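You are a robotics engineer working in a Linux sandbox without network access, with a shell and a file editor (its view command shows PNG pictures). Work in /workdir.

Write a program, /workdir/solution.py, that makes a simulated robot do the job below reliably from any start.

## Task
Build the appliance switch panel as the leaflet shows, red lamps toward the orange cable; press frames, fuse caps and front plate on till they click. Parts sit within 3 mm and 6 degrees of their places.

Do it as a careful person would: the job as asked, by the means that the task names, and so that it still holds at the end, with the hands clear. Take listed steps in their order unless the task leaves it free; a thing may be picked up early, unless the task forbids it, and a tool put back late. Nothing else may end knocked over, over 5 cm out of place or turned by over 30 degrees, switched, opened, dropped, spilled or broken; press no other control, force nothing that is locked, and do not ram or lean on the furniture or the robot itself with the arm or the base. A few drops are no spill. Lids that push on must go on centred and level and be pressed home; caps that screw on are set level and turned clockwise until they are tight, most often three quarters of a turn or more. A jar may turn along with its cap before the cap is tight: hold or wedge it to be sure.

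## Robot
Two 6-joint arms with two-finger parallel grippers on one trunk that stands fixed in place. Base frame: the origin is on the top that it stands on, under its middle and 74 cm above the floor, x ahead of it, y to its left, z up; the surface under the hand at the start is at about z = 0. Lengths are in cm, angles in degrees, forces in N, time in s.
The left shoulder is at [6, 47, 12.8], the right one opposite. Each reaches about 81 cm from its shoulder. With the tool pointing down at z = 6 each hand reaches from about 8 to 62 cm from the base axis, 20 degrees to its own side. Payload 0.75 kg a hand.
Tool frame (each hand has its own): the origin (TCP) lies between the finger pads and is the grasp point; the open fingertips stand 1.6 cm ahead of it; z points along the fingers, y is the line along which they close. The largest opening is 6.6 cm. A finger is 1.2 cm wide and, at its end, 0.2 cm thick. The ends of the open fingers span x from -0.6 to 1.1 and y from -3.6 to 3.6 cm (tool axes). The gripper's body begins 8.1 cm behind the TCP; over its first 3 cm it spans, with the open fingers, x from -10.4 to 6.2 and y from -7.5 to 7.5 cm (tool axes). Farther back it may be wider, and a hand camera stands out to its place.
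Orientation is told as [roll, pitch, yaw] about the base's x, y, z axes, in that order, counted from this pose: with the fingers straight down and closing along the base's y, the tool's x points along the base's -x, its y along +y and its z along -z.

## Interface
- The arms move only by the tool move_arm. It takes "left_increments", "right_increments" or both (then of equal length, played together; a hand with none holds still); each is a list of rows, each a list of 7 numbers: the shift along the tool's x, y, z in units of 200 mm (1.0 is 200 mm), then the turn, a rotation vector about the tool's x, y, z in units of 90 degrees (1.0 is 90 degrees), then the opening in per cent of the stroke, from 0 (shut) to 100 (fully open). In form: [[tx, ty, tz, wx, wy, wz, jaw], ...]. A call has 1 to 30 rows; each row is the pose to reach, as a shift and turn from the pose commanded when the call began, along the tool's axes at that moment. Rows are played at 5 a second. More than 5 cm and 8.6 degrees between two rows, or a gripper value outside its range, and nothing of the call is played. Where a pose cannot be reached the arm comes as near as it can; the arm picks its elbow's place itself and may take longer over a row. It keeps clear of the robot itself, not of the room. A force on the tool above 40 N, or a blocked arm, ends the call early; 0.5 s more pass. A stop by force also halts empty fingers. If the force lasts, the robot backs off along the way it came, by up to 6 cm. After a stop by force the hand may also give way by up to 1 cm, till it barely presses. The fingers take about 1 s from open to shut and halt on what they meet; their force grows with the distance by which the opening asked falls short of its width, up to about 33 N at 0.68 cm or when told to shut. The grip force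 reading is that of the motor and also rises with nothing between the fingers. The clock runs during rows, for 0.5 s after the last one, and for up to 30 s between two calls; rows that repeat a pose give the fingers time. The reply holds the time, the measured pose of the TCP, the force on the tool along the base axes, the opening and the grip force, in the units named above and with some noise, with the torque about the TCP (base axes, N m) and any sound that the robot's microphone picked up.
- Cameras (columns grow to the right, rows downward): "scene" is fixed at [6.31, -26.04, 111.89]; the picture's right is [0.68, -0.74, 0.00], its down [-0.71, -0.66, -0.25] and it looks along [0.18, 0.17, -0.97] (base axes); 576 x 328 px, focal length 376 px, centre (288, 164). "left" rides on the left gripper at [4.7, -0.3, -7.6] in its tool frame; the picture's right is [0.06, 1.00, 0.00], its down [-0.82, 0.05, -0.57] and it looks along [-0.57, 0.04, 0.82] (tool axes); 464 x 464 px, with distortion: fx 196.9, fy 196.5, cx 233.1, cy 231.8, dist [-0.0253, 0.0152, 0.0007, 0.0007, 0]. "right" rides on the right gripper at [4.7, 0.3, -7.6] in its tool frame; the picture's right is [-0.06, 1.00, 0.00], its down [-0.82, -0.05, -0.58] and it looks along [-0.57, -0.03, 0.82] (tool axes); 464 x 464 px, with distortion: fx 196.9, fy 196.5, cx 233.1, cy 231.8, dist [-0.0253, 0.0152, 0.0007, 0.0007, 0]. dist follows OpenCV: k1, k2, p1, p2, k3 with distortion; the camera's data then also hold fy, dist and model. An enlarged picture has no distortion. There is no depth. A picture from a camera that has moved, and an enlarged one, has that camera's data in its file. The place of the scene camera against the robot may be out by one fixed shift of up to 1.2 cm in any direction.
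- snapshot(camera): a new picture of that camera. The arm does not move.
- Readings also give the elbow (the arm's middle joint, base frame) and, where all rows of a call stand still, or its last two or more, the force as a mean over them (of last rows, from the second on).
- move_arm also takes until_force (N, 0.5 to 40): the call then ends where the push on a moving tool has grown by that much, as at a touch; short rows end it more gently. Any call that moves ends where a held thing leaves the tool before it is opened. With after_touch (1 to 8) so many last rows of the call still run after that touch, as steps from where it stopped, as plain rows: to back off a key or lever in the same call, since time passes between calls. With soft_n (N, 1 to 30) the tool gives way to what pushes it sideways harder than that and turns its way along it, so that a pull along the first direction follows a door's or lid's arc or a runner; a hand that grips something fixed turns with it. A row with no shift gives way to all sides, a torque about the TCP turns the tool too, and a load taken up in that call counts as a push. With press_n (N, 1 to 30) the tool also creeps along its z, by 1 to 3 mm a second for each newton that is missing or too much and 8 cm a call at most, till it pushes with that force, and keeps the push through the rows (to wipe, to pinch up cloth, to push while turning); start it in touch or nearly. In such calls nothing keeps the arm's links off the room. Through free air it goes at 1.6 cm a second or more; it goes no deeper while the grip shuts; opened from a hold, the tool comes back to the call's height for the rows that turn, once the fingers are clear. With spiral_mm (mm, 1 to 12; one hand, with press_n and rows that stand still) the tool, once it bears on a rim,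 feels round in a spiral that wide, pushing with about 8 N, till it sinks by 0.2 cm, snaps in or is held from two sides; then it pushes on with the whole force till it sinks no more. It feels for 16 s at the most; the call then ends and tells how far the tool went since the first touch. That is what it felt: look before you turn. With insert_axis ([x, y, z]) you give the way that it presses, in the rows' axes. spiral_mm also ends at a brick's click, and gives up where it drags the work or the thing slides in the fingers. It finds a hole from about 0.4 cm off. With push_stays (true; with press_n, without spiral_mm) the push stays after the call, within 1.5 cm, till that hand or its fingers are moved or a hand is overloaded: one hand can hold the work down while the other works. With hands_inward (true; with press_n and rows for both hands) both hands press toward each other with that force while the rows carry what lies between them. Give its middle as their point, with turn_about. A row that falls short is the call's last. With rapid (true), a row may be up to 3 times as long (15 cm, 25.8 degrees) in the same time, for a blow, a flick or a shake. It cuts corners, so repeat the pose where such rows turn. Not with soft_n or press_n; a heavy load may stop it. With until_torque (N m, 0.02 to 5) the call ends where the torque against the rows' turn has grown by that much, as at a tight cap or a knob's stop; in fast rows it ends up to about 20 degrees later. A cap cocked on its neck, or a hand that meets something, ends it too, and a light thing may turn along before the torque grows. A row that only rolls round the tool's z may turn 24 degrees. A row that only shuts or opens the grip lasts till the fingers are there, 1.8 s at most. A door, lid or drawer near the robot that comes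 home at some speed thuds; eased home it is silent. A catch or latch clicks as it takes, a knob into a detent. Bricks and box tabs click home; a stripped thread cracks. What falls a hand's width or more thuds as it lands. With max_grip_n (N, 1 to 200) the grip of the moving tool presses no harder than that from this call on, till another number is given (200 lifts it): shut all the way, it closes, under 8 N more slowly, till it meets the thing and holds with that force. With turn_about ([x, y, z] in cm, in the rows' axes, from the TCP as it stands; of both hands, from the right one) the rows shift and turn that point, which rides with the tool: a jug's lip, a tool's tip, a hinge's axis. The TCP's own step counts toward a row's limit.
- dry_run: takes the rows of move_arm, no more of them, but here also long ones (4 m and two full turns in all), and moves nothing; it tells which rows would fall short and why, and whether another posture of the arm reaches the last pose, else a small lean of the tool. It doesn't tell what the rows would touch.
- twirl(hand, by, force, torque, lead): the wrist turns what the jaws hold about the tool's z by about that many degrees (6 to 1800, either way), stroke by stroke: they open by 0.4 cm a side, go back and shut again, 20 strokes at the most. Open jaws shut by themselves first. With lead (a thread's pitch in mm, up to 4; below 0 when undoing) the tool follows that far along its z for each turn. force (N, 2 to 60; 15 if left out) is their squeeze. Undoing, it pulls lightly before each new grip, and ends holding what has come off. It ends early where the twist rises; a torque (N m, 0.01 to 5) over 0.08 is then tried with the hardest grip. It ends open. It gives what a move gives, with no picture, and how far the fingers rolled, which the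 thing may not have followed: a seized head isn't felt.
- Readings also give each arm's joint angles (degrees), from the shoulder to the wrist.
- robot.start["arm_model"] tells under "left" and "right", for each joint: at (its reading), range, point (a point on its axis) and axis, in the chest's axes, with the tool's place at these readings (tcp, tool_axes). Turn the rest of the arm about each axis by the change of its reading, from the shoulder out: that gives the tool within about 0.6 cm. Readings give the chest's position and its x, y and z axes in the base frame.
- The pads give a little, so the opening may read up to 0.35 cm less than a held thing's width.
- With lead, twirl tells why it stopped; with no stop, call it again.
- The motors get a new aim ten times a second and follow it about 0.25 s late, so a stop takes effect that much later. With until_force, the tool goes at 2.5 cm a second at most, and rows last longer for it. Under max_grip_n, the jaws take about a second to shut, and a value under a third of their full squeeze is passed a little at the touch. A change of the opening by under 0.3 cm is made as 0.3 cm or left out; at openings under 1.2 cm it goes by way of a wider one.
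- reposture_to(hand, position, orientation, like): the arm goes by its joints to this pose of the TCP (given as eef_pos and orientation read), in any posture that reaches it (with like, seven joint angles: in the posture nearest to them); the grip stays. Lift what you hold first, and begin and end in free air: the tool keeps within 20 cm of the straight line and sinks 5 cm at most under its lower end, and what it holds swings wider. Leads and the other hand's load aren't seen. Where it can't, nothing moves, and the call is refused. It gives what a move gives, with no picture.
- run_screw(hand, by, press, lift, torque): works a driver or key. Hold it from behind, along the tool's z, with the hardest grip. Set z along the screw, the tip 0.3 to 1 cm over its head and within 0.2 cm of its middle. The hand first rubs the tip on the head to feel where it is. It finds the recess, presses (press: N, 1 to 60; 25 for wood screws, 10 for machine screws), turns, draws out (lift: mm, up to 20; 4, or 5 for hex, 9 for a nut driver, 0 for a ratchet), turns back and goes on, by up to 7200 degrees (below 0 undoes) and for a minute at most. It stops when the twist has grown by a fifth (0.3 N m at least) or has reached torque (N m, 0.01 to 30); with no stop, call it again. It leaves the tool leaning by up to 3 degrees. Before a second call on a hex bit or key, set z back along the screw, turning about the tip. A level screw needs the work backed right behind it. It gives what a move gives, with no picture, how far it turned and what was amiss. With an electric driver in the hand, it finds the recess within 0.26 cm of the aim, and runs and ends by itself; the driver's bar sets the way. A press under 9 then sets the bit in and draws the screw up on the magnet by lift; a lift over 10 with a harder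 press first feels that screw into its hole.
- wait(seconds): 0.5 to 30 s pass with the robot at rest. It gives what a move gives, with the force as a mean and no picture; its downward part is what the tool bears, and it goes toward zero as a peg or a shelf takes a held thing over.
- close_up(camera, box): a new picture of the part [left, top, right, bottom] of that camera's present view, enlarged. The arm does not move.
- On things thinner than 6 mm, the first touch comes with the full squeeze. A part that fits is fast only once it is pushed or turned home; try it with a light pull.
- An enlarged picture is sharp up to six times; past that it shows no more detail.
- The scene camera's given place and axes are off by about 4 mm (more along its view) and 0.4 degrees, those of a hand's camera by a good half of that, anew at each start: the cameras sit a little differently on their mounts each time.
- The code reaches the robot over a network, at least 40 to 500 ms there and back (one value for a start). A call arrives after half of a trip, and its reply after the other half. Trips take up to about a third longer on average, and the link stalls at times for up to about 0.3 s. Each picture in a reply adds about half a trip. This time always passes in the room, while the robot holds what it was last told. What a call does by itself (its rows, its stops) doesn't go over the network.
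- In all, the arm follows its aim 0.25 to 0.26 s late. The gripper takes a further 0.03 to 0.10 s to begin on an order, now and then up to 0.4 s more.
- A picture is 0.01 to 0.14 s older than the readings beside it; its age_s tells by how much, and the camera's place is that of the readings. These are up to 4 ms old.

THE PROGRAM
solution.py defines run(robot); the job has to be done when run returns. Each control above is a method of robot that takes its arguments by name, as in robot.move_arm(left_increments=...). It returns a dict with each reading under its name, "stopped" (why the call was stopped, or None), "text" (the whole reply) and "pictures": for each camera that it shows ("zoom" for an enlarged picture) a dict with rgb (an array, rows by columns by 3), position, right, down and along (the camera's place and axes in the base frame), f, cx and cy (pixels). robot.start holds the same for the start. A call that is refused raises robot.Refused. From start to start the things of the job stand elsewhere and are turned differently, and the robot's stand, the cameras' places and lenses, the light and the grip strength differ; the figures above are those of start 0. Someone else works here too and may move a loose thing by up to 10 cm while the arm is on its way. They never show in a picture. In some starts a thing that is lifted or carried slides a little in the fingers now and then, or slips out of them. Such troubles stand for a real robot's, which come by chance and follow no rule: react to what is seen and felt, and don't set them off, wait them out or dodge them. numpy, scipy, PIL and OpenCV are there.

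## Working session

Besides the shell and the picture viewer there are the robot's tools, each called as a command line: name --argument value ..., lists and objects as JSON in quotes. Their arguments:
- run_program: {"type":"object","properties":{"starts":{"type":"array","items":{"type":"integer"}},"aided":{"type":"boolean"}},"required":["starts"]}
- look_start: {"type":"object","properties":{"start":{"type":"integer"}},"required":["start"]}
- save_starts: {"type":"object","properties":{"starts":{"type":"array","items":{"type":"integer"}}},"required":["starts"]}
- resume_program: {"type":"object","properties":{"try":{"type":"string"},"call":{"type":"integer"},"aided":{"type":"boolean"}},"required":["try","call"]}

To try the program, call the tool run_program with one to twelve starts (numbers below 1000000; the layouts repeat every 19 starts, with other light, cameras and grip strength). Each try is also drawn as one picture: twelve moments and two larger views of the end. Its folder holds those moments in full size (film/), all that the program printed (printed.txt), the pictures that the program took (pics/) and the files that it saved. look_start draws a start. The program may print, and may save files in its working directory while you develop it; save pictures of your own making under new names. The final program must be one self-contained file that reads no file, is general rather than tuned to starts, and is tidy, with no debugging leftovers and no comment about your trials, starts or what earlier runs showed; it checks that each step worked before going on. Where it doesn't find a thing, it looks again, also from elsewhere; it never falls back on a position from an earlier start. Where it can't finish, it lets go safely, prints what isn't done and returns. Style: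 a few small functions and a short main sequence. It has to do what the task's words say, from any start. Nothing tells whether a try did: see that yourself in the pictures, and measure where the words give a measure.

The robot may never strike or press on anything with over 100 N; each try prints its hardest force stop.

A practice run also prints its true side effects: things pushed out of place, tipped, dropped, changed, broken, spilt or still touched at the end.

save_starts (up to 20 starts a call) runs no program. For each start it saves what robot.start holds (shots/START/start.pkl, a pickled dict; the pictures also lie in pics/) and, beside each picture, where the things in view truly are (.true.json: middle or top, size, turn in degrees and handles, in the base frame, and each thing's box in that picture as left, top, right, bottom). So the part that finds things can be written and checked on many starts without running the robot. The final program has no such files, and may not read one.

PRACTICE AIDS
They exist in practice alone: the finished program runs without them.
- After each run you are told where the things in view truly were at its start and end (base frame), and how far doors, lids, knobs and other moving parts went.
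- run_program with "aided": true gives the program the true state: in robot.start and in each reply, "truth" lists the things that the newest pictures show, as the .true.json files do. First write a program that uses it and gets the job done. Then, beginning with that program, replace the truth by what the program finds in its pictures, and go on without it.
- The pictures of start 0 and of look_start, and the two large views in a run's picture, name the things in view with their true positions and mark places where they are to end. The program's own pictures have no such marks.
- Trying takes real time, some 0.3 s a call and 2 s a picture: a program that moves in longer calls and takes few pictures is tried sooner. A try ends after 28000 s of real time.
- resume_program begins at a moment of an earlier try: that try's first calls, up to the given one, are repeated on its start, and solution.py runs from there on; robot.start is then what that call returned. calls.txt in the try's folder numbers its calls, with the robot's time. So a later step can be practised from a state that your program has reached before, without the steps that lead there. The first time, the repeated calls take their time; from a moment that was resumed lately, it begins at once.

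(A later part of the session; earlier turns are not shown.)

```bash
cd /workdir; cat src/c_vision.py src/d_arm.py
```

```text
# ---------------------------------------------------------------- fitting shapes to pictures

class Picture:
    """An undistorted picture and the pose of its camera."""

    def __init__(self, shot, pose):
        self.rgb = shot["rgb"].astype(np.float32) / 255
        self.f, self.centre, self.pose = shot["f"], np.array([shot["cx"], shot["cy"]]), pose
        self.size = np.array(self.rgb.shape[1::-1])
        self.soft, self.tints, self.maps = {}, None, {}

    def project(self, points):
        seen = apply(inv(self.pose), points)
        return self.f * seen[..., :2] / np.maximum(seen[..., 2:], 0.1) + self.centre

    def rays(self, pixels):
        pixels = np.asarray(pixels, float)
        flat = np.concatenate([(pixels - self.centre) / self.f, np.ones(pixels.shape[:-1] + (1,))], -1)
        return flat @ self.pose[:3, :3].T

    def on_level(self, pixels, z):
        rays = self.rays(pixels)
        return self.pose[:3, 3] + rays * ((z - self.pose[2, 3]) / rays[..., 2:])

    def holds(self, pixels, margin=0):
        return np.all((pixels >= margin) & (pixels <= self.size - margin), -1)

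    def colours(self, pixels, blur=0.8):
        if blur not in self.soft:
            self.soft[blur] = cv2.GaussianBlur(self.rgb, (0, 0), blur)
        at = (np.asarray(pixels) - 0.5).astype(np.float32)
        flat = at.reshape(-1, at.shape[-2] if at.ndim > 2 else 1, 2)
        got = cv2.remap(self.soft[blur], flat[..., 0], flat[..., 1], cv2.INTER_LINEAR, borderMode=cv2.BORDER_REPLICATE)
        return got.reshape(at.shape[:-1] + (3,))

    def paint(self, name):
        """How well each pixel agrees with a paint, from 0 to 1."""
        if self.tints is None:
            red, green, blue = cv2.split(cv2.GaussianBlur(self.rgb, (0, 0), 1) + 0.03)
            self.tints = (red + green + blue) / 3 - 0.03, np.log(red / green), np.log(blue / green)
        if name not in self.maps:
            (shade, a, b), (dark, bright, hue_a, hue_b, stray) = self.tints, PAINTS[name]
            full = np.clip((a * hue_a + b * hue_b) / (hue_a ** 2 + hue_b ** 2 + 1e-6), 0.5, 1.1)
            self.maps[name] = (np.clip(2 * shade / dark - 1, 0, 1) * np.clip(1 + (bright - shade) / 0.2, 0, 1) *
                               np.exp(-((a - full * hue_a) ** 2 + (b - full * hue_b) ** 2) / (2 * stray ** 2)))
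        return self.maps[name]

    def most(self, name, point, radius):
        """The best agreement with a paint within a radius of a point."""
        (x, y), span = self.project(point), radius * self.f / norm(point - self.pose[:3, 3])
        top, bottom, left, right = np.clip([y - span, y + span + 1, x - span, x + span + 1], 0, None).astype(int)
        return float(self.paint(name)[top:bottom, left:right].max(initial=0))


def cast(scene, eye, rays):
    """Follows rays into (solid, pose) pairs: depth, number of the solid (-1: none) and face normal."""
    depth, which, normal = np.full(len(rays), 1e4), np.full(len(rays), -1), np.zeros((len(rays), 3))
    unit = rays / norm(rays, axis=1)[:, None]
    for number, (solid, pose) in enumerate(scene):
        corners = apply(pose, solid.points) - eye
        middle = corners.mean(0)
        near = np.flatnonzero(middle @ middle - (unit @ middle) ** 2 <= ((corners - middle) ** 2).sum(1).max())
        facing = solid.planes[:, :3] @ pose[:3, :3].T
        slope = rays[near] @ facing.T
        reach = -(facing @ (eye - pose[:3, 3]) + solid.planes[:, 3]) / np.where(slope == 0, 1e-9, slope)
        entry = np.where(slope < 0, reach, -1e9)
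        enter, leave = entry.max(1), np.where(slope >= 0, reach, 1e9).min(1)
        hit = (enter < leave) & (enter > 0) & (enter < depth[near])
        depth[near[hit]], which[near[hit]], normal[near[hit]] = enter[hit], number, facing[entry[hit].argmax(1)]
    return depth, which, normal


def placed(shape, pose):
    return [(solid, pose) for solid in shape]


def outline(picture, shape, pose, others=(), step=5.0):
    """Points on the edges of a shape that the picture shows, their tangents, and which side is brighter."""
    edges = np.concatenate([solid.edges for solid in shape])
    ends = picture.project(apply(pose, edges))
    lengths = np.minimum(norm(ends[:, 1] - ends[:, 0], axis=1), 1500)
    marks = np.arange(step / 2, lengths.sum(), step)
    on = np.searchsorted(np.cumsum(lengths), marks)
    share = (np.cumsum(lengths)[on] - marks) / lengths[on]
    tangents = edges[on, 1] - edges[on, 0]
    points = edges[on, 0] + tangents * share[:, None]
    tangents = tangents / norm(tangents, axis=1)[:, None]
    inside = picture.holds(picture.project(apply(pose, points)), 5)
    points, tangents = points[inside], tangents[inside]
    pixels, across = edge_pixels(picture, pose, points, tangents)
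    scene = placed(shape, pose) + list(others)
    offsets = np.array([0, -1.2, 1.2, -5, 5])[:, None, None] * across
    depth, which, normal = (a.reshape(5, len(points), *a.shape[1:]) for a in
                            cast(scene, picture.pose[:3, 3], picture.rays(pixels + offsets).reshape(-1, 3)))
    own = apply(inv(picture.pose) @ pose, points)[:, 2]
    hidden = (depth[0] < own - 0.06) | ((which[3:] >= len(shape)) & (depth[3:] < own - 0.5)).any(0)
    paints = [solid.paint for solid, _ in scene] + ["any"]
    kind = np.array([paints.index(p) for p in paints])[which]
    crease = (normal[1] * normal[2]).sum(1) < 0.85
    border = (kind[1] != kind[2]) | (np.abs(depth[1] - depth[2]) > 0.35)
    mine = ((which[1:3] >= 0) & (which[1:3] < len(shape))).any(0)
    shade = np.array([PAINTS[p][:2] for p in paints])[which]
    shade = shade * np.where((which >= 0) & (normal[..., 2] < 0.6), 0.6, 1)[..., None] ** [1, 0.3]
    side = np.where(shade[2, :, 0] > 0.8 * shade[1, :, 1], 1, np.where(shade[1, :, 0] > 0.8 * shade[2, :, 1], -1, 0))
    side = np.where(kind[1] == kind[2], 0, side)
    weight = np.where(kind[1] == kind[2], np.where(shade[1, :, 1] < 0.3, 0.0, 0.4), 1.0)
    keep = ~hidden & mine & (crease | border) & (weight > 0)
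    return points[keep], tangents[keep], side[keep], weight[keep]


def edge_pixels(picture, pose, points, tangents):
    pixels = picture.project(apply(pose, points))
    along = picture.project(apply(pose, points + 0.01 * tangents)) - pixels
    along /= norm(along, axis=-1)[..., None] + 1e-12
    return pixels, along[..., ::-1] * [1, -1]


def contrast(picture, pixels, across, side, offsets, blur):
    """How much of an edge of the expected kind lies at each offset from each point."""
    along = across[:, None, ::-1] * [1, -1]
    line = pixels[:, None] + offsets[None, :, None] * across[:, None]
    change = sum(picture.colours(line + k * along + blur * across[:, None], blur) -
                 picture.colours(line + k * along - blur * across[:, None], blur) for k in (-1.5, 1.5)) / 2
    light = change.mean(-1)
    tint = norm(change - light[..., None], axis=-1)
    return np.where(side[:, None] * light < -0.005, 0.3 * tint, np.hypot(light, 1.2 * tint))


def slide(picture, pose, edges, reach):
    """The shift across the line of sight, up to reach cm, that lays the most edges on edges."""
    points, tangents, side, weight = edges
    pixels, across = edge_pixels(picture, pose, points, tangents)
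    distance = np.median(apply(inv(picture.pose) @ pose, points)[:, 2])
    span = reach * picture.f / distance
    step = max(1.0, round(span / 20))
    count = int(1.5 * span / step) + 2
    seen = contrast(picture, pixels, across, side, np.arange(-count, count + 1) * step, 0.8 * step)
    seen = weight[:, None] * seen / (seen + 0.08)
    steps = np.arange(-int(span / step), int(span / step) + 1)
    moves = np.stack(np.meshgrid(steps, steps), -1).reshape(-1, 2)
    votes = np.take_along_axis(seen, np.rint(across @ moves.T).astype(int) + count, 1).sum(0)
    best = moves[np.argmax(votes * (1 - 0.05 * (moves ** 2).sum(1) / max(1, steps[-1]) ** 2))] * step
    return shift(*picture.pose[:3, :2] @ best * distance / picture.f) @ pose


def matches(picture, pose, edges, window):
    """For each edge point: its pixel, its normal, the offset of the edge that is seen, and a weight."""
    points, tangents, side, weight = edges
    pixels, across = edge_pixels(picture, pose, points, tangents)
    step = max(0.5, window / 10)
    offsets = np.arange(-np.ceil(window / step) - 1, np.ceil(window / step) + 2) * step
    seen = contrast(picture, pixels, across, side, offsets, 0.8 if window < 6 else 1.2)
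    before, at, after = seen[:, :-2], seen[:, 1:-1], seen[:, 2:]
    peaks = np.where((at >= before) & (at > after), at * np.exp(-(offsets[1:-1] / window) ** 2), 0)
    best = peaks.argmax(1)[:, None]
    before, at, after, peak = (np.take_along_axis(a, best, 1)[:, 0] for a in (before, at, after, peaks))
    found = offsets[best[:, 0] + 1] + step * 0.5 * (after - before) / np.maximum(2 * at - before - after, 1e-6)
    return pixels, across, found, weight * (peak > 0.008) * at ** 2 / (at ** 2 + 0.04 ** 2)


class Fit:
    """The pose of a shape refined on its edges in some pictures.

    spread is how far the guess may be out along and about the shape's own axes, reach how far to search.
    The result has the pose, the share of the edges that were seen, and the doubt that is left in each axis."""

    def __init__(self, pictures, shape, guess, others=(), spread=(1, 1, 1, 5, 5, 5), reach=0.0, step=5.0):
        self.pose, self.share, self.count, self.doubt = guess, 0.0, 0, np.array(spread, float)
        prior = np.diag(1 / np.square(self.doubt))
        for rounds, windows in enumerate(((14, 11, 9), (7, 5, 4), (3, 2.5, 2, 2))[0 if reach else 1:]):
            views = [(p, outline(p, shape, self.pose, others, step)) for p in pictures]
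            views = [view for view in views if len(view[1][0]) >= 8]
            if not views:
                return
            if reach and not rounds:
                self.pose = slide(views[0][0], self.pose, views[0][1], reach)
            for window in windows:
                self.improve(views, window, guess, prior)

    def improve(self, views, window, guess, prior):
        slopes, gaps, weights, wanted = [], [], [], 0
        for picture, edges in views:
            pixels, across, found, weight = matches(picture, self.pose, edges, window)
            moved = np.array([picture.project(apply(self.pose @ nudge, edges[0])) for nudge in NUDGES])
            slopes.append(((moved - pixels) * across).sum(-1).T / 1e-3)
            gaps.append(found)
            weights.append(weight)
            wanted += edges[3].sum()
        slopes, gaps, weights = np.concatenate(slopes), np.concatenate(gaps), np.concatenate(weights)
        change, off = np.zeros(6), untwist(inv(guess) @ self.pose)
        for scale in (0.8, 0.5, 0.35, 0.35):
            trust = weights / (1 + ((gaps - slopes @ change) / (scale * window)) ** 2) ** 2
            pull = slopes.T * trust / (0.6 * window) ** 2
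            change = np.linalg.solve(pull @ slopes + prior, pull @ gaps - prior @ off)
        self.pose = self.pose @ twist(change)
        self.share = weights[np.abs(gaps - slopes @ change) < 1.3].sum() / wanted
        self.count, self.doubt = len(gaps), np.sqrt(np.diag(inv(pull @ slopes + prior)))


NUDGES = [twist(v) for v in np.eye(6) * 1e-3]
# ---------------------------------------------------------------- the arms

LINKS = [shift(*link) for link in ((0, 0, 0), (0, 0, 0), (6, 0, 30), (0, 0, 30), (0, 0, 0), (0, 0, 0))]
AXES = np.eye(3)[[2, 1, 1, 2, 1, 2]]
TOOL = 19.97
RANGES = np.array([(-170, 170), (-100, 67), (36, 172), (-120, 120), (18, 121), (-167, 167)])
FRICTION = np.array([.15, .75, .5, .08, .12, .1])
WIGGLE = np.array([0, -.4, 0, 0, 0, 0])
GAIN = 0.6
FINE_JOINTS = [1, 3, 4, 5]
STROKE, FOCAL, CENTRE = 6.6, 197, 232


class Hand:
    """One arm. Its joints are kept as the motors read them; with the offsets they give the true pose."""

    def __init__(self, robot, name):
        self.robot, self.name, self.side = robot, name, 1 if name == "left" else -1
        self.shoulder = np.add(robot.start["chest position"], (6, 47 * self.side, 0))
        self.offsets = np.zeros(6)
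        self.mount = self.nominal = turn(z=-3.45 * self.side) @ shift(4.7, 0, -7.6) @ turn(y=-35) @ turn(z=90)
        self.read(robot.start)
        self.aim, self.jaw, self.load = self.joints.copy(), self.opening, None
        self.bias, self.way = np.array([0, 0, -.3, 0, 0, 0]), np.zeros(6)

    def forward(self, joints):
        pose = shift(*self.shoulder)
        for link, axis, degrees in zip(LINKS, AXES, joints):
            pose = pose @ link @ turn(*axis * degrees)
        return pose @ shift(z=TOOL)

    def inverse(self, pose):
        x, y, z = wrist = pose[:3, 3] - TOOL * pose[:3, 2] - self.shoulder
        upper, fore, reach = np.hypot(6, 30), 30, norm(wrist)
        bend = np.arccos(np.clip((reach ** 2 - upper ** 2 - fore ** 2) / (2 * upper * fore), -1, 1))
        rise = np.arctan2(np.hypot(x, y), z) - np.arctan2(fore * np.sin(bend), upper + fore * np.cos(bend))
        arm = np.degrees([np.arctan2(y, x), rise - np.arctan2(6, 30), bend + np.arctan2(6, 30)])
        rest = (inv(turn(z=arm[0]) @ turn(y=arm[1] + arm[2])) @ pose)[:3, :3]
        return np.r_[arm, np.degrees([np.arctan2(rest[1, 2], rest[0, 2]), np.arccos(min(rest[2, 2], 1)),
                                      np.arctan2(rest[2, 1], -rest[2, 0])])]

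    def joints_for(self, pose):
        return self.inverse(pose) - self.offsets

    def room(self, pose):
        """How many degrees the joint nearest to its limit has left at this pose."""
        joints = self.joints_for(pose)
        return min((joints - RANGES[:, 0]).min(), (RANGES[:, 1] - joints).min())

    def pose_at(self, joints):
        return self.forward(joints + self.offsets)

    @property
    def pose(self):
        return self.pose_at(self.joints)

    def fingers(self):
        return placed(fingers(self.opening) + knuckles(self.opening), self.pose)

    def carried(self):
        return placed(self.load.part.kind.shape, self.pose @ self.load.pose) if self.load else []

    def read(self, reply):
        pose = shift(*reply[self.name + "_eef_pos"])
        pose[:3, :3] = Rotation.from_euler("xyz", reply[self.name + "_orientation"], degrees=True).as_matrix()
        self.joints, self.opening = self.inverse(pose @ DOWN), reply[self.name + "_opening"]
        return reply

    def longest_row(self, rows):
        """The longest step between rows of joint angles, as a share of what a row may be."""
        poses = [self.forward(row) for row in rows]
        steps = np.array([untwist(inv(a) @ b) for a, b in zip(poses, poses[1:])])
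        return max(norm(steps[:, :3], axis=1).max() / 4.6, norm(steps[:, 3:], axis=1).max() / 8,
                   np.abs(rows[1] - rows[0]).max() / 8)

    def send(self, aims, **options):
        """Plays a list of aims for the joints, cut into rows and calls of lawful size."""
        rows = [self.aim]
        for aim in aims:
            start, count = rows[-1], 1
            while (excess := self.longest_row(np.linspace(start, aim, count + 1))) > 1:
                count = int(count * excess) + 1
            rows += list(np.linspace(start, aim, count + 1)[1:])
        for first in range(1, len(rows), 22):
            part, back = rows[first:first + 22], inv(self.forward(self.aim))
            steps = [[*untwist(back @ self.forward(q)) / [20, 20, 20, 90, 90, 90], 100 * min(self.jaw / STROKE, 1)]
                     for q in part]
            reply = self.read(self.robot.move_arm(**{self.name + "_increments": np.round(steps, 6).tolist()}, **options))
            self.aim = part[-1]
            if reply["stopped"]:
                self.aim, self.way = self.joints.copy(), np.zeros(6)
                break
        if self.load and self.opening < self.load.grip.width - 0.45:
            raise Mishap("it slipped out of the fingers")
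        return reply

    def follow(self, path, **options):
        """Moves the joints along a path; each aim leads its joint by what friction holds back."""
        last, way, lead, aims, moved = self.joints, self.way, self.aim - self.joints, [], np.zeros(6, bool)
        for joints in path:
            moves = np.abs(joints - last) > 0.02
            way = np.where(moves, np.sign(joints - last), way)
            lead = np.where(moves, self.bias + FRICTION * way, lead)
            aims.append(joints + lead)
            last, moved = joints, moved | moves
        reply = self.send(aims[:-1] + [aims[-1] + WIGGLE, aims[-1], aims[-1]], **options)
        if not reply["stopped"]:
            self.bias += GAIN * moved * (self.aim - self.joints - self.bias - FRICTION * way)
            self.way = way
        return reply

    def line(self, pose, start=None):
        """Joint angles along the straight way to a pose."""
        start = self.pose if start is None else start
        step = untwist(inv(start) @ pose)
        count = int(max(norm(step[:3]) / 2.5, norm(step[3:]) / 6)) + 1
        return [self.joints_for(start @ twist(step * (k + 1) / count)) for k in range(count)]

    def within_reach(self, pose):
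        """Joint angles for a pose, or for one nearer to the middle of the arm's reach."""
        outward = (pose[:3, 3] - TOOL * pose[:3, 2] - self.shoulder) * [1, 1, 0]
        inward = outward * (40 / norm(outward) - 1)
        options = [shift(*inward * share) @ pose for share in np.arange(0, 1.01, 0.05)]
        best = next((p for p in options if self.room(p) > 0), pose)
        return np.clip(self.joints_for(best), *RANGES.T)

    def travel(self, pose, height=16.0):
        """Goes up, across at no less than a height, and down to a pose."""
        start = self.pose
        ends = [[self.within_reach(shift(z=rise) @ p) for rise in np.linspace(0, max(height - p[2, 3], 0), 4)]
                for p in (start, pose)]
        across = []
        for joints in np.linspace(ends[0][-1], ends[1][-1], 8)[1:-1]:
            there = self.pose_at(joints)
            across.append(self.within_reach(shift(z=max(height - there[2, 3], 0)) @ there))
        path = [self.joints] + ends[0][1:] + across + ends[1][::-1]
        if self.follow([b for a, b in zip(path, path[1:]) if np.abs(b - a).max() > 0.01] or path[-1:])["stopped"]:
            raise Mishap("the arm was stopped on its way")

    def rise(self, height):
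        self.follow(self.line(shift(z=height) @ self.pose))

    def trim(self, pose, point, free):
        """The joint angles that bring a point of the tool to where the pose has it, moving only some joints."""
        def miss(joints):
            there = self.pose_at(joints)
            return np.r_[apply(there, point) - apply(pose, point), untwist(there @ inv(pose))[3:] * [.02, .02, .06]]
        joints = self.joints.copy()
        for _ in range(2):
            slopes = np.array([(miss(joints + 0.01 * np.eye(6)[k]) - miss(joints)) / 0.01 for k in free]).T
            joints[free] -= np.linalg.solve(slopes.T @ slopes + 1e-5 * np.eye(len(free)), slopes.T @ miss(joints))
        return joints

    def miss(self, pose, point=TIP):
        """How far a point of the tool is from where a pose has it."""
        return apply(self.pose, point) - apply(pose, point)

    def settle(self, pose, point=TIP, within=0.1, tries=4):
        """Goes straight to a pose and trims until a point of the tool is there."""
        self.follow(self.line(pose))
        for _ in range(tries):
            miss = self.miss(pose, point)
            if norm(miss[:2]) < within and abs(miss[2]) < within + 0.05:
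                break
            self.follow([self.trim(pose, point, FINE_JOINTS if norm(miss) < 0.35 else list(range(6)))])

    def set_jaw(self, opening):
        self.jaw = opening
        self.send([self.aim] * 5)

    def feel_in(self, radius):
        """Feels round for a hole below with a light push, then lets the push off."""
        down = self.forward(self.aim)[:3, :3].T @ [0, 0, -1]
        self.send([self.aim] * 5, press_n=6, spiral_mm=10 * radius, insert_axis=down.round(4).tolist())
        self.aim = self.joints + self.bias

    def renew_aim(self):
        """Makes the commanded pose known again after a call in which the arm sought its own way."""
        pose = self.forward(self.aim)
        angles = Rotation.from_matrix((pose @ inv(DOWN))[:3, :3]).as_euler("xyz", degrees=True)
        like = self.robot.wait(seconds=0.5)[self.name + "_joint angles"]
        self.read(self.robot.reposture_to(hand=self.name, position=pose[:3, 3].round(3).tolist(),
                                          orientation=angles.round(3).tolist(), like=like))

    def press(self):
        """Pushes down harder step by step until something clicks; says whether it did."""
        start = self.forward(self.aim)
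        inward = (self.shoulder - start[:3, 3]) * [1, 1, 0]
        for depth in np.arange(0.5, 7.1, 0.5):
            reply = self.send([self.inverse(shift(*depth * (0.15 * inward / norm(inward) - [0, 0, 1])) @ start)] * 2)
            note("   press", depth, self.pose[:3, 3], np.array(reply[self.name + "_contact_force"]), "heard" in reply["text"]); raw(self, reply)
            if "snap" in reply["text"] or reply["stopped"]:
                break
        self.send([self.inverse(shift(z=0.3) @ start)])
        return "snap" in reply["text"]

    def viewpoint(self, point, distance, yaw=0.0, lean=0.0):
        """A pose from which the camera has a point clear of the fingers, leaning over as far as the reach needs."""
        x, y, _ = np.subtract(point, self.shoulder)
        for lean in np.arange(lean, 60, 4):
            tool = turn(*np.array([y, -x, 0]) * lean / np.hypot(x, y)) @ turn(z=yaw) @ DOWN @ turn(y=5)
            pose = shift(*point) @ tool @ turn(y=-5) @ shift(z=-distance) @ turn(y=5) @ shift(*-self.mount[:3, 3])
            if self.room(pose) > 0:
                return pose

    def look(self, point, radius):
        """An enlarged picture of what lies within a radius of a point."""
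        x, y, z = apply(inv(self.pose @ self.mount), point)
        half = np.clip(FOCAL * radius * norm([x, y, z]) / z ** 2, 39, 230)
        middle = np.clip(CENTRE + FOCAL * np.array([x, y]) / z, half, 464 - half)
        box = np.rint(np.r_[middle - half, middle + half]).astype(int).tolist()
        return Picture(self.robot.close_up(camera=self.name, box=box)["pictures"]["zoom"], self.pose @ self.mount)
```

```bash
cd /workdir; cat src/e_spot.py src/f_world.py
```

```text
# ---------------------------------------------------------------- spotting parts by their paints

class Kind:
    """A sort of part: its shape, the paint to look for, the ways it can lie and the turns that leave it alike."""

    def __init__(self, name, shape, keys, rests, period=360, stand=0.0, foils=()):
        self.name, self.shape, self.keys, self.period = name, shape, keys, period
        self.family, self.stand = name.replace("racked ", ""), stand
        self.corners = np.concatenate([solid.points for solid in shape])
        self.middle = (self.corners.min(0) + self.corners.max(0)) / 2
        self.radius = norm(self.corners - self.middle, axis=1).max()
        self.rests = [shift(z=stand - apply(rest, self.corners)[:, 2].min()) @ rest for rest in rests]
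        self.large = self.radius > 5
        self.paints = sorted(({solid.paint for solid in shape} | set(foils)) - {"brass"})
        self.stencils = {}

    def alike(self, pose, step=None):
        """The poses in which the part looks the same."""
        return [pose @ turn(z=yaw) for yaw in range(0, 360, max(self.period, step or 1))]

    def nearest(self, pose, to):
        """Of the poses that look the same, the one nearest to another."""
        return pose @ turn(z=self.period * round(heading(inv(pose) @ to) / self.period))

    def stencil(self, pose, eye):
        """Points on and around the part as seen from about there, with a column for each paint."""
        toward = apply(inv(pose), eye) - self.middle
        key = tuple(np.rint(4 * toward / norm(toward)))
        if key not in self.stencils:
            back = np.array(key) / norm(key)
            across = np.linalg.svd([back])[2][1:]
            eye, ticks = self.middle + 10 * self.radius * back, np.linspace(-1.3, 1.3, 35) * self.radius
            rays = self.middle - eye + np.stack(np.meshgrid(ticks, ticks), -1).reshape(-1, 2) @ across
            depth, which, _ = cast(placed(self.shape, np.eye(4)), eye, rays)
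            away, nearest = distance_transform_edt(which.reshape(35, 35) < 0, return_indices=True)
            points = eye + rays * depth.reshape(35, 35)[tuple(nearest)].reshape(-1, 1)
            paints = np.array([solid.paint for solid in self.shape] + [""])[which]
            keep = away.ravel() < 3.7
            self.stencils[key] = points[keep], (paints[keep, None] == self.paints).astype(np.float32)
        return self.stencils[key]


class Spotter:
    """Compares stencils of one kind of part with a picture in which such a part is about so far away."""

    def __init__(self, picture, kind, distance):
        self.picture, self.kind, self.eye = picture, kind, picture.pose[:3, 3]
        self.size = kind.radius * picture.f / distance
        self.zoom = min(1.0, 28 / self.size)
        self.maps = np.dstack([cv2.resize(picture.paint(name), None, fx=self.zoom, fy=self.zoom,
                                          interpolation=cv2.INTER_AREA) for name in kind.paints])
        self.weights = np.array([WEIGHTS.get(name, 1.0) for name in kind.paints], np.float32)

    def agreement(self, pixels, marks):
        """The correlation between a stencil's paints and those seen at each of some sets of pixels."""
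        height, width, count = self.maps.shape
        at = (pixels * self.zoom).astype(int)
        seen = self.maps[np.clip(at[..., 1], 0, height - 1), np.clip(at[..., 0], 0, width - 1)] * self.weights
        seen, marks = seen - seen.mean(-2, keepdims=True), (marks - marks.mean(0)) * self.weights
        power = (marks ** 2).sum() + 1e-6
        return (seen * marks).sum((-1, -2)) / np.sqrt(power * ((seen ** 2).sum((-1, -2)) + 0.03 * power))

    def score(self, pose):
        points, marks = self.kind.stencil(pose, self.eye)
        return self.agreement(self.picture.project(apply(pose, points)), marks)

    def leads(self):
        """Pixels worth a try, each with the paint that it would be the middle of."""
        found, size = [], self.size * self.zoom
        for key in self.kind.keys:
            paint = self.maps[..., self.kind.paints.index(key)]
            if self.kind.large:
                near = cv2.blur(paint, (int(1.5 * size),) * 2)[::int(0.6 * size), ::int(0.6 * size)]
                found += [(key, at[::-1] * int(0.6 * size)) for at in np.argwhere((near > 0.12) & (near < 0.85))]
                continue
            width = size * (0.45 if len(self.kind.paints) == 1 else 0.15 if key == "red" else 0.3)
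            raised = cv2.GaussianBlur(paint, (0, 0), width) - cv2.GaussianBlur(paint, (0, 0), 2 * width)
            peaks = np.argwhere((raised == cv2.dilate(raised, np.ones((int(size / 2) | 1,) * 2))) & (raised > 0.04))
            found += [(key, at[::-1]) for at in peaks[np.argsort(-raised[tuple(peaks.T)])[:int(24 / self.kind.radius)]]]
        return [(key, (at + 0.5) / self.zoom) for key, at in found]

    def guesses(self, key, pixel, level):
        """The best score and pose of each way of lying, for a part with a paint centred near a pixel."""
        kind, picture, found = self.kind, self.picture, []
        steps = np.stack(np.meshgrid(*[np.linspace(-.25, .25, 6 if kind.large else 5) * self.size] * 2), -1).reshape(-1, 2)
        foot, column = picture.on_level(pixel, level + 1), kind.paints.index(key)
        for rest in kind.rests:
            best = (0, None)
            for yaw in range(0, kind.period if rest[2, 2] > 0.9 else 360, 15):
                pose = shift(*foot[:2], level) @ turn(z=yaw) @ rest
                points, marks = kind.stencil(pose, self.eye)
                points = apply(pose, points)
                middle = np.average(points, 0, marks[:, column] + 1e-6)
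                pixels = picture.project(points[::2] + picture.on_level(pixel, middle[2]) - middle)
                scores = self.agreement(pixels + steps[:, None], marks[::2])
                if scores.max() > best[0]:
                    best = scores.max(), shift(*picture.on_level(pixel + steps[scores.argmax()], middle[2]) - middle) @ pose
            found.append(best)
        return [guess for guess in found if guess[0] > 0.3]

    def polish(self, pose):
        """Climbs to the best score nearby; returns it with its pose."""
        ray = apply(pose, self.kind.middle) - self.eye
        stride, rise = 0.08 * self.kind.radius, 0.7 * self.kind.large
        tilt = 8 if len(self.kind.rests) > 2 else 0
        moves = np.array([(stride, 0, 0, 0, 0, 0), (0, stride, 0, 0, 0, 0), (*ray * rise / ray[2], 0, 0, 0),
                          (0, 0, 0, tilt, 0, 0), (0, 0, 0, 0, tilt, 0), (0, 0, 0, 0, 0, 6)])
        moves = np.r_[np.zeros((1, 6)), moves[moves.any(1)], -moves[moves.any(1)]]
        for scale in (1, 0.5, 0.25):
            points, marks = self.kind.stencil(pose, self.eye)
            nudges = np.array([twist(move * scale) for move in moves])
            for _ in range(6):
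                centre = shift(*apply(pose, self.kind.middle))
                poses = centre @ nudges @ inv(centre) @ pose
                pixels = self.picture.project(points @ poses[:, :3, :3].transpose(0, 2, 1) + poses[:, None, :3, 3])
                scores = self.agreement(pixels, marks) - 0.002 * moves.any(1)
                pose = poses[scores.argmax()]
                if scores.argmax() == 0:
                    break
        return scores.max(), pose

    def best(self, level_at, wanted, most):
        """Scores and poses of the likeliest parts, among the pixels that are wanted."""
        guesses = [guess for key, pixel in self.leads() if wanted(pixel)
                   for guess in self.guesses(key, pixel, level_at(pixel))]
        guesses.sort(key=lambda guess: -guess[0])
        return sorted((self.polish(pose) for _, pose in guesses[:most]), key=lambda guess: -guess[0])


WEIGHTS = dict(red=2.0, orange=1.5, blue=1.4, green=1.4, yellow=1.4, black=0.8)
UPRIGHT = [np.eye(4)]
TUMBLED = UPRIGHT + [turn(x=86), turn(x=-86), turn(y=76), turn(y=-76)]
KINDS = {kind.name: kind for kind in (
    Kind("box", BOX, ["white"], UPRIGHT),
    Kind("plate", PLATE, ["steel"], UPRIGHT, 180, 2),
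    Kind("frame", FRAME, ["grey"], UPRIGHT, 180, 0.8),
    *(Kind(paint + " switch", switch(paint), [paint], TUMBLED) for paint in ("blue", "green", "yellow")),
    Kind("black switch", switch("black"), ["black", "red"], TUMBLED, foils=("blue", "green", "yellow")),
    Kind("fuse module", HOLDER, ["white"], TUMBLED, 180),
    Kind("cap", CAP, ["black"], UPRIGHT, 1),
    Kind("racked fuse", RACKED_FUSE, ["steel"], UPRIGHT, 1, 1.2),
    Kind("fuse", FUSE, ["steel"], [turn(x=90)], 1))}
# ---------------------------------------------------------------- what lies where

BOX_HEIGHT = 6.65
BENCH = [block((-60, 60), 160, (-9, -6.65), "any"), block((-14, 18), 88, (-6.65, -5.45), "wood"),
         Solid([(18.6 + x + 0.79 * z, y, z - 6.65) for x in (-1.2, 9) for y in (-22, 22) for z in (0, 28)], "any")]
ON_BASE = [rod([(6, 0), (6, 3)], "finger"), rod([(3, 3), (3, 110)], "finger"),
           rod([(11.5, 0), (11.5, 20)], "finger", 6, 47), rod([(11.5, 0), (11.5, 20)], "finger", 6, -47)]
TILES = [(x, y * side) for side in (1, -1) for x, y in ((39, 39), (19, 39), (19, 13), (39, 13))]
BOX_VIEWS = ((0, 0, 25), (-90, 20, 25), (0, 30, 25), (90, 10, 25), (0, 0, 16))
DOUBTS = np.r_[5, 5, .2, 10, np.tile([2, .7, .7, 3, 1.5, 4, .2, .2, .2, .25, .25, .25], 2)]


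def levelled(pose):
    return shift(*pose[:2, 3], BOX_HEIGHT) @ turn(z=heading(pose))


class Part:
    def __init__(self, kind, pose):
        self.kind, self.pose, self.seated, self.colour = kind, pose, False, None

    @property
    def middle(self):
        return apply(self.pose, self.kind.middle)


class World:
    """The two hands, the box and the parts that have been found."""

    def __init__(self, robot):
        self.hands = [Hand(robot, "left"), Hand(robot, "right")]
        self.box, self.parts, self.stands = Part(KINDS["box"], shift(33, 0, BOX_HEIGHT)), [], []
        self.bench = self.box.pose

    def fixtures(self):
        return placed(BENCH, self.bench) + placed(BOX, self.box.pose) + placed(ON_BASE, np.eye(4))

    def scene(self, but=()):
        return self.fixtures() + [item for part in self.parts if part not in but
                                  for item in placed(part.kind.shape, part.pose)]

    def ground(self, picture, pixel):
        """The point of the fixtures that a pixel shows."""
        eye, ray = picture.pose[:3, 3], picture.rays([pixel])
        return eye + ray[0] * min(cast(self.fixtures(), eye, ray)[0][0], 200)

    def use(self, hand):
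        """Parks the other hand, out of this one's way."""
        for other in self.hands:
            park = shift(28, 42 * other.side, 25) @ DOWN
            if other is not hand and norm(other.pose[:3, 3] - park[:3, 3]) > 4:
                other.travel(park, 22)
        return hand

    def nearest_hand(self, point):
        return min(self.hands, key=lambda hand: norm(hand.shoulder - point))

    def find_box(self):
        kind = self.box.kind
        for x, y in [(33, 0)] + TILES:
            hand = self.use(self.nearest_hand((x, y, 0)))
            hand.travel(hand.viewpoint((x, y, 5), 38), 22)
            picture = hand.look((x, y, 5), 22)
            spotter = Spotter(picture, kind, norm(picture.pose[:3, 3] - (x, y, 5)))
            for _, pose in spotter.best(lambda pixel: BOX_HEIGHT - 5.45, lambda pixel: True, 4)[:1]:
                fits = [Fit([picture], BOX, pose @ turn(z=yaw), hand.fingers(), (2, 2, 2, 5, 5, 5), 1.5)
                        for yaw in (0, 90, 180, 270)]
                fit = max(fits, key=lambda fit: fit.share + picture.most("orange", apply(fit.pose, CABLE), 0.6))
                note("box", [round(f.share, 2) for f in fits], [picture.most("orange", apply(f.pose, CABLE), 0.6) for f in fits])
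                if fit.share > 0.45:
                    self.box.pose = self.bench = levelled(fit.pose)
                    return
        raise Stuck("the switch box was not found")

    def calibrate(self):
        """Learns each arm's joint offsets and camera mount from several views of the box and of the fingers."""
        start, sights = self.box.pose, []
        for hand in self.hands:
            self.use(hand)
            seen = 0
            for yaw, lean, distance in BOX_VIEWS + BOX_VIEWS:
                hand.jaw = STROKE if distance > 20 else 4
                hand.travel(hand.viewpoint(self.box.pose[:3, 3], distance, yaw, lean), 18 if seen > 2 else 22)
                picture = hand.look(self.box.pose[:3, 3], 11 if seen else 14)
                guess = Spotter(picture, self.box.kind, distance).polish(self.box.pose)[1] if not seen else self.box.pose
                for reach in (3, 0.6):
                    fit = Fit([picture], BOX, guess, hand.fingers(), (3, 3, 2, 5, 5, 5), reach)
                    guess = fit.pose
                note("calibrate", hand.name, yaw, lean, distance, round(fit.share, 2))
                if fit.share > 0.6:
                    sights.append((hand, hand.joints, inv(picture.pose) @ fit.pose))
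                    seen += 1
                if distance < 20:
                    picture = hand.look(hand.pose[:3, 3], 4)
                    fit = Fit([picture], fingers(hand.opening), hand.pose, (), (.3,) * 6, 0.5)
                    note("fingers", round(fit.share, 2), untwist(inv(hand.pose) @ fit.pose))
                    sights += [(hand, None, inv(picture.pose) @ fit.pose @ shift(x=.06))] * int(fit.share > 0.65)
                self.adjust(start, sights)
                if seen >= len(BOX_VIEWS):
                    break
            if seen < 3:
                raise Stuck("the box could not be measured")

    def adjust(self, start, sights):
        def misses(values):
            self.box.pose = self.bench = start @ shift(*values[:3]) @ turn(z=values[3])
            for hand, own in zip(self.hands, values[4:].reshape(2, 12)):
                hand.offsets, hand.mount = own[:6], hand.nominal @ twist(own[6:])
            return np.concatenate([values / DOUBTS] + [
                untwist(hand.mount @ seen) / (.04, .04, .05, .5, .5, .5) if joints is None else
                untwist(inv(self.box.pose) @ hand.pose_at(joints) @ hand.mount @ seen) / (.03, .03, .04, .12, .12, .08)
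                for hand, joints, seen in sights])
        misses(least_squares(misses, np.zeros(28), loss="soft_l1", f_scale=2, x_scale=DOUBTS, xtol=1e-4).x)

    def track_box(self, hand):
        """Measures the box with the parts in it anew: it stands loose, and the arm's errors change with its posture."""
        picture = hand.look(apply(hand.pose, (0, 0, 4)), 8)
        seated = [part for part in self.parts if part.seated]
        shape = BOX + [solid for part in seated for solid in moved(part.kind.shape, inv(self.box.pose) @ part.pose)]
        others, guess = hand.fingers() + hand.carried(), levelled(self.box.pose)
        fits = [Fit([picture], shape, guess, others, (.5, .5, .15, .15, .15, 1.5), reach) for reach in (0, 0.6)]
        fit = max(fits, key=lambda fit: fit.share)
        note("panel", [round(f.share, 2) for f in fits], fit.count, untwist(inv(self.box.pose) @ fit.pose), picture=picture, items=[("box", fit.pose)] + [(p.kind.name, fit.pose @ inv(self.box.pose) @ p.pose) for p in seated], fingers=(hand.opening, hand.pose))
        if fit.share > 0.4:
            change = fit.pose @ inv(self.box.pose)
            for part in seated + [self.box]:
                part.pose = change @ part.pose

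    def recognise(self, hand, kind, guess, but=(), margin=1.0):
        """Looks closely for a part near a guess; returns its pose and how well it agrees with the picture."""
        middle = apply(guess, kind.middle)
        picture = hand.look(middle, 1.3 * kind.radius + margin)
        spotter = Spotter(picture, kind, norm(middle - picture.pose[:3, 3]))
        near = picture.project(middle), spotter.size * (0.6 + margin / kind.radius)
        options = [spotter.polish(guess)] + spotter.best(lambda pixel: self.ground(picture, pixel)[2],
                                                         lambda pixel: norm(pixel - near[0]) < near[1], 4)[:2]
        others, results = self.scene(but) + hand.fingers(), []
        for score, pose in options:
            upright = kind.period == 1 and pose[2, 2] > 0.9
            spread = (.6, .6, .15, 1, 1, .1) if upright else (.6, .6, .6, 6, 6, 6)
            fit = Fit([picture], kind.shape, pose, others, spread, 0.15 * kind.radius)
            results.append((spotter.score(fit.pose), fit.share, fit.pose))
        score, share, pose = max(results, key=lambda result: result[0] + result[1])
        note("recognise", kind.name, apply(pose, kind.middle), round(angle(pose[:3, 2], (0, 0, 1))), round(heading(pose)), f"{score:.2f} {share:.2f}", picture=picture, guess=guess, found=pose, kind=kind.name, fingers=(hand.opening, hand.pose))
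        return kind.nearest(pose, guess), (score + share) / 2 - max(0.45 - share, 0), picture

    def taken(self, kind, point):
        """Whether a known part is at a point, so that no part of this kind can be."""
        def inside(part):
            low, high = part.kind.corners.min(0) - (0.3, 0.3, 3), part.kind.corners.max(0) + 0.3
            local = apply(inv(part.pose), point)
            return np.all((local > low) & (local < high)) or (part.kind is kind and norm(point - part.middle) < 0.7 * kind.radius)
        return any(inside(part) for part in self.parts)

    def missing(self):
        families = [part.kind.family for part in self.parts]
        return [kind for kind in KINDS.values() if families.count(kind.family) < KIT.get(kind.family, 0)]

    def scan(self, hand, point, radius):
        """Adds the missing parts that the hand sees within a radius of a point."""
        picture = hand.look(point, radius)
        eye = picture.pose[:3, 3]
        note("scan", point, picture=picture, fingers=(hand.opening, hand.pose))
        for kind in self.missing():
            scene = self.scene() + hand.fingers()
            def free(pixel):
                return cast(scene, eye, picture.rays([pixel]))[1][0] in (0, 1, 3)
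            spotter = Spotter(picture, kind, norm(eye - point))
            tried = []
            for score, guess in spotter.best(lambda pixel: self.ground(picture, pixel)[2], free, 10):
                middle = apply(guess, kind.middle)
                if (score < 0.52 or not (8 < middle[0] < 54 and abs(middle[1]) < 58) or kind not in self.missing() or self.taken(kind, middle) or
                        any(norm(middle - other) < 0.7 * kind.radius for other in tried)):
                    continue
                tried.append(middle)
                pose, quality, _ = self.recognise(hand, kind, guess)
                if quality > 0.6 and not self.taken(kind, apply(pose, kind.middle)):
                    self.parts.append(Part(kind, pose))
                    self.stands += [(pose[:2, 3], kind.radius + 1)] * (kind.stand > 0)

    def survey(self, places=TILES):
        """Looks at one place after another until no part is missing."""
        for x, y in places:
            if not self.missing():
                break
            hand = self.use(self.nearest_hand((x, y, 0)))
            hand.jaw = STROKE
            hand.travel(hand.viewpoint((x, y, 2), 38), 22)
            self.scan(hand, np.array((x, y, 2)), 16.5)

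    def lose(self, part, near):
        """Gives up the place of a part and looks for it, first near a point."""
        self.parts.remove(part)
        self.survey([near[:2]] + sorted(TILES, key=lambda tile: norm(tile - near[:2])))


KIT = {"plate": 1, "frame": 2, "blue switch": 1, "green switch": 1, "yellow switch": 1, "fuse module": 4,
       "black switch": 1, "cap": 4, "fuse": 4}
```

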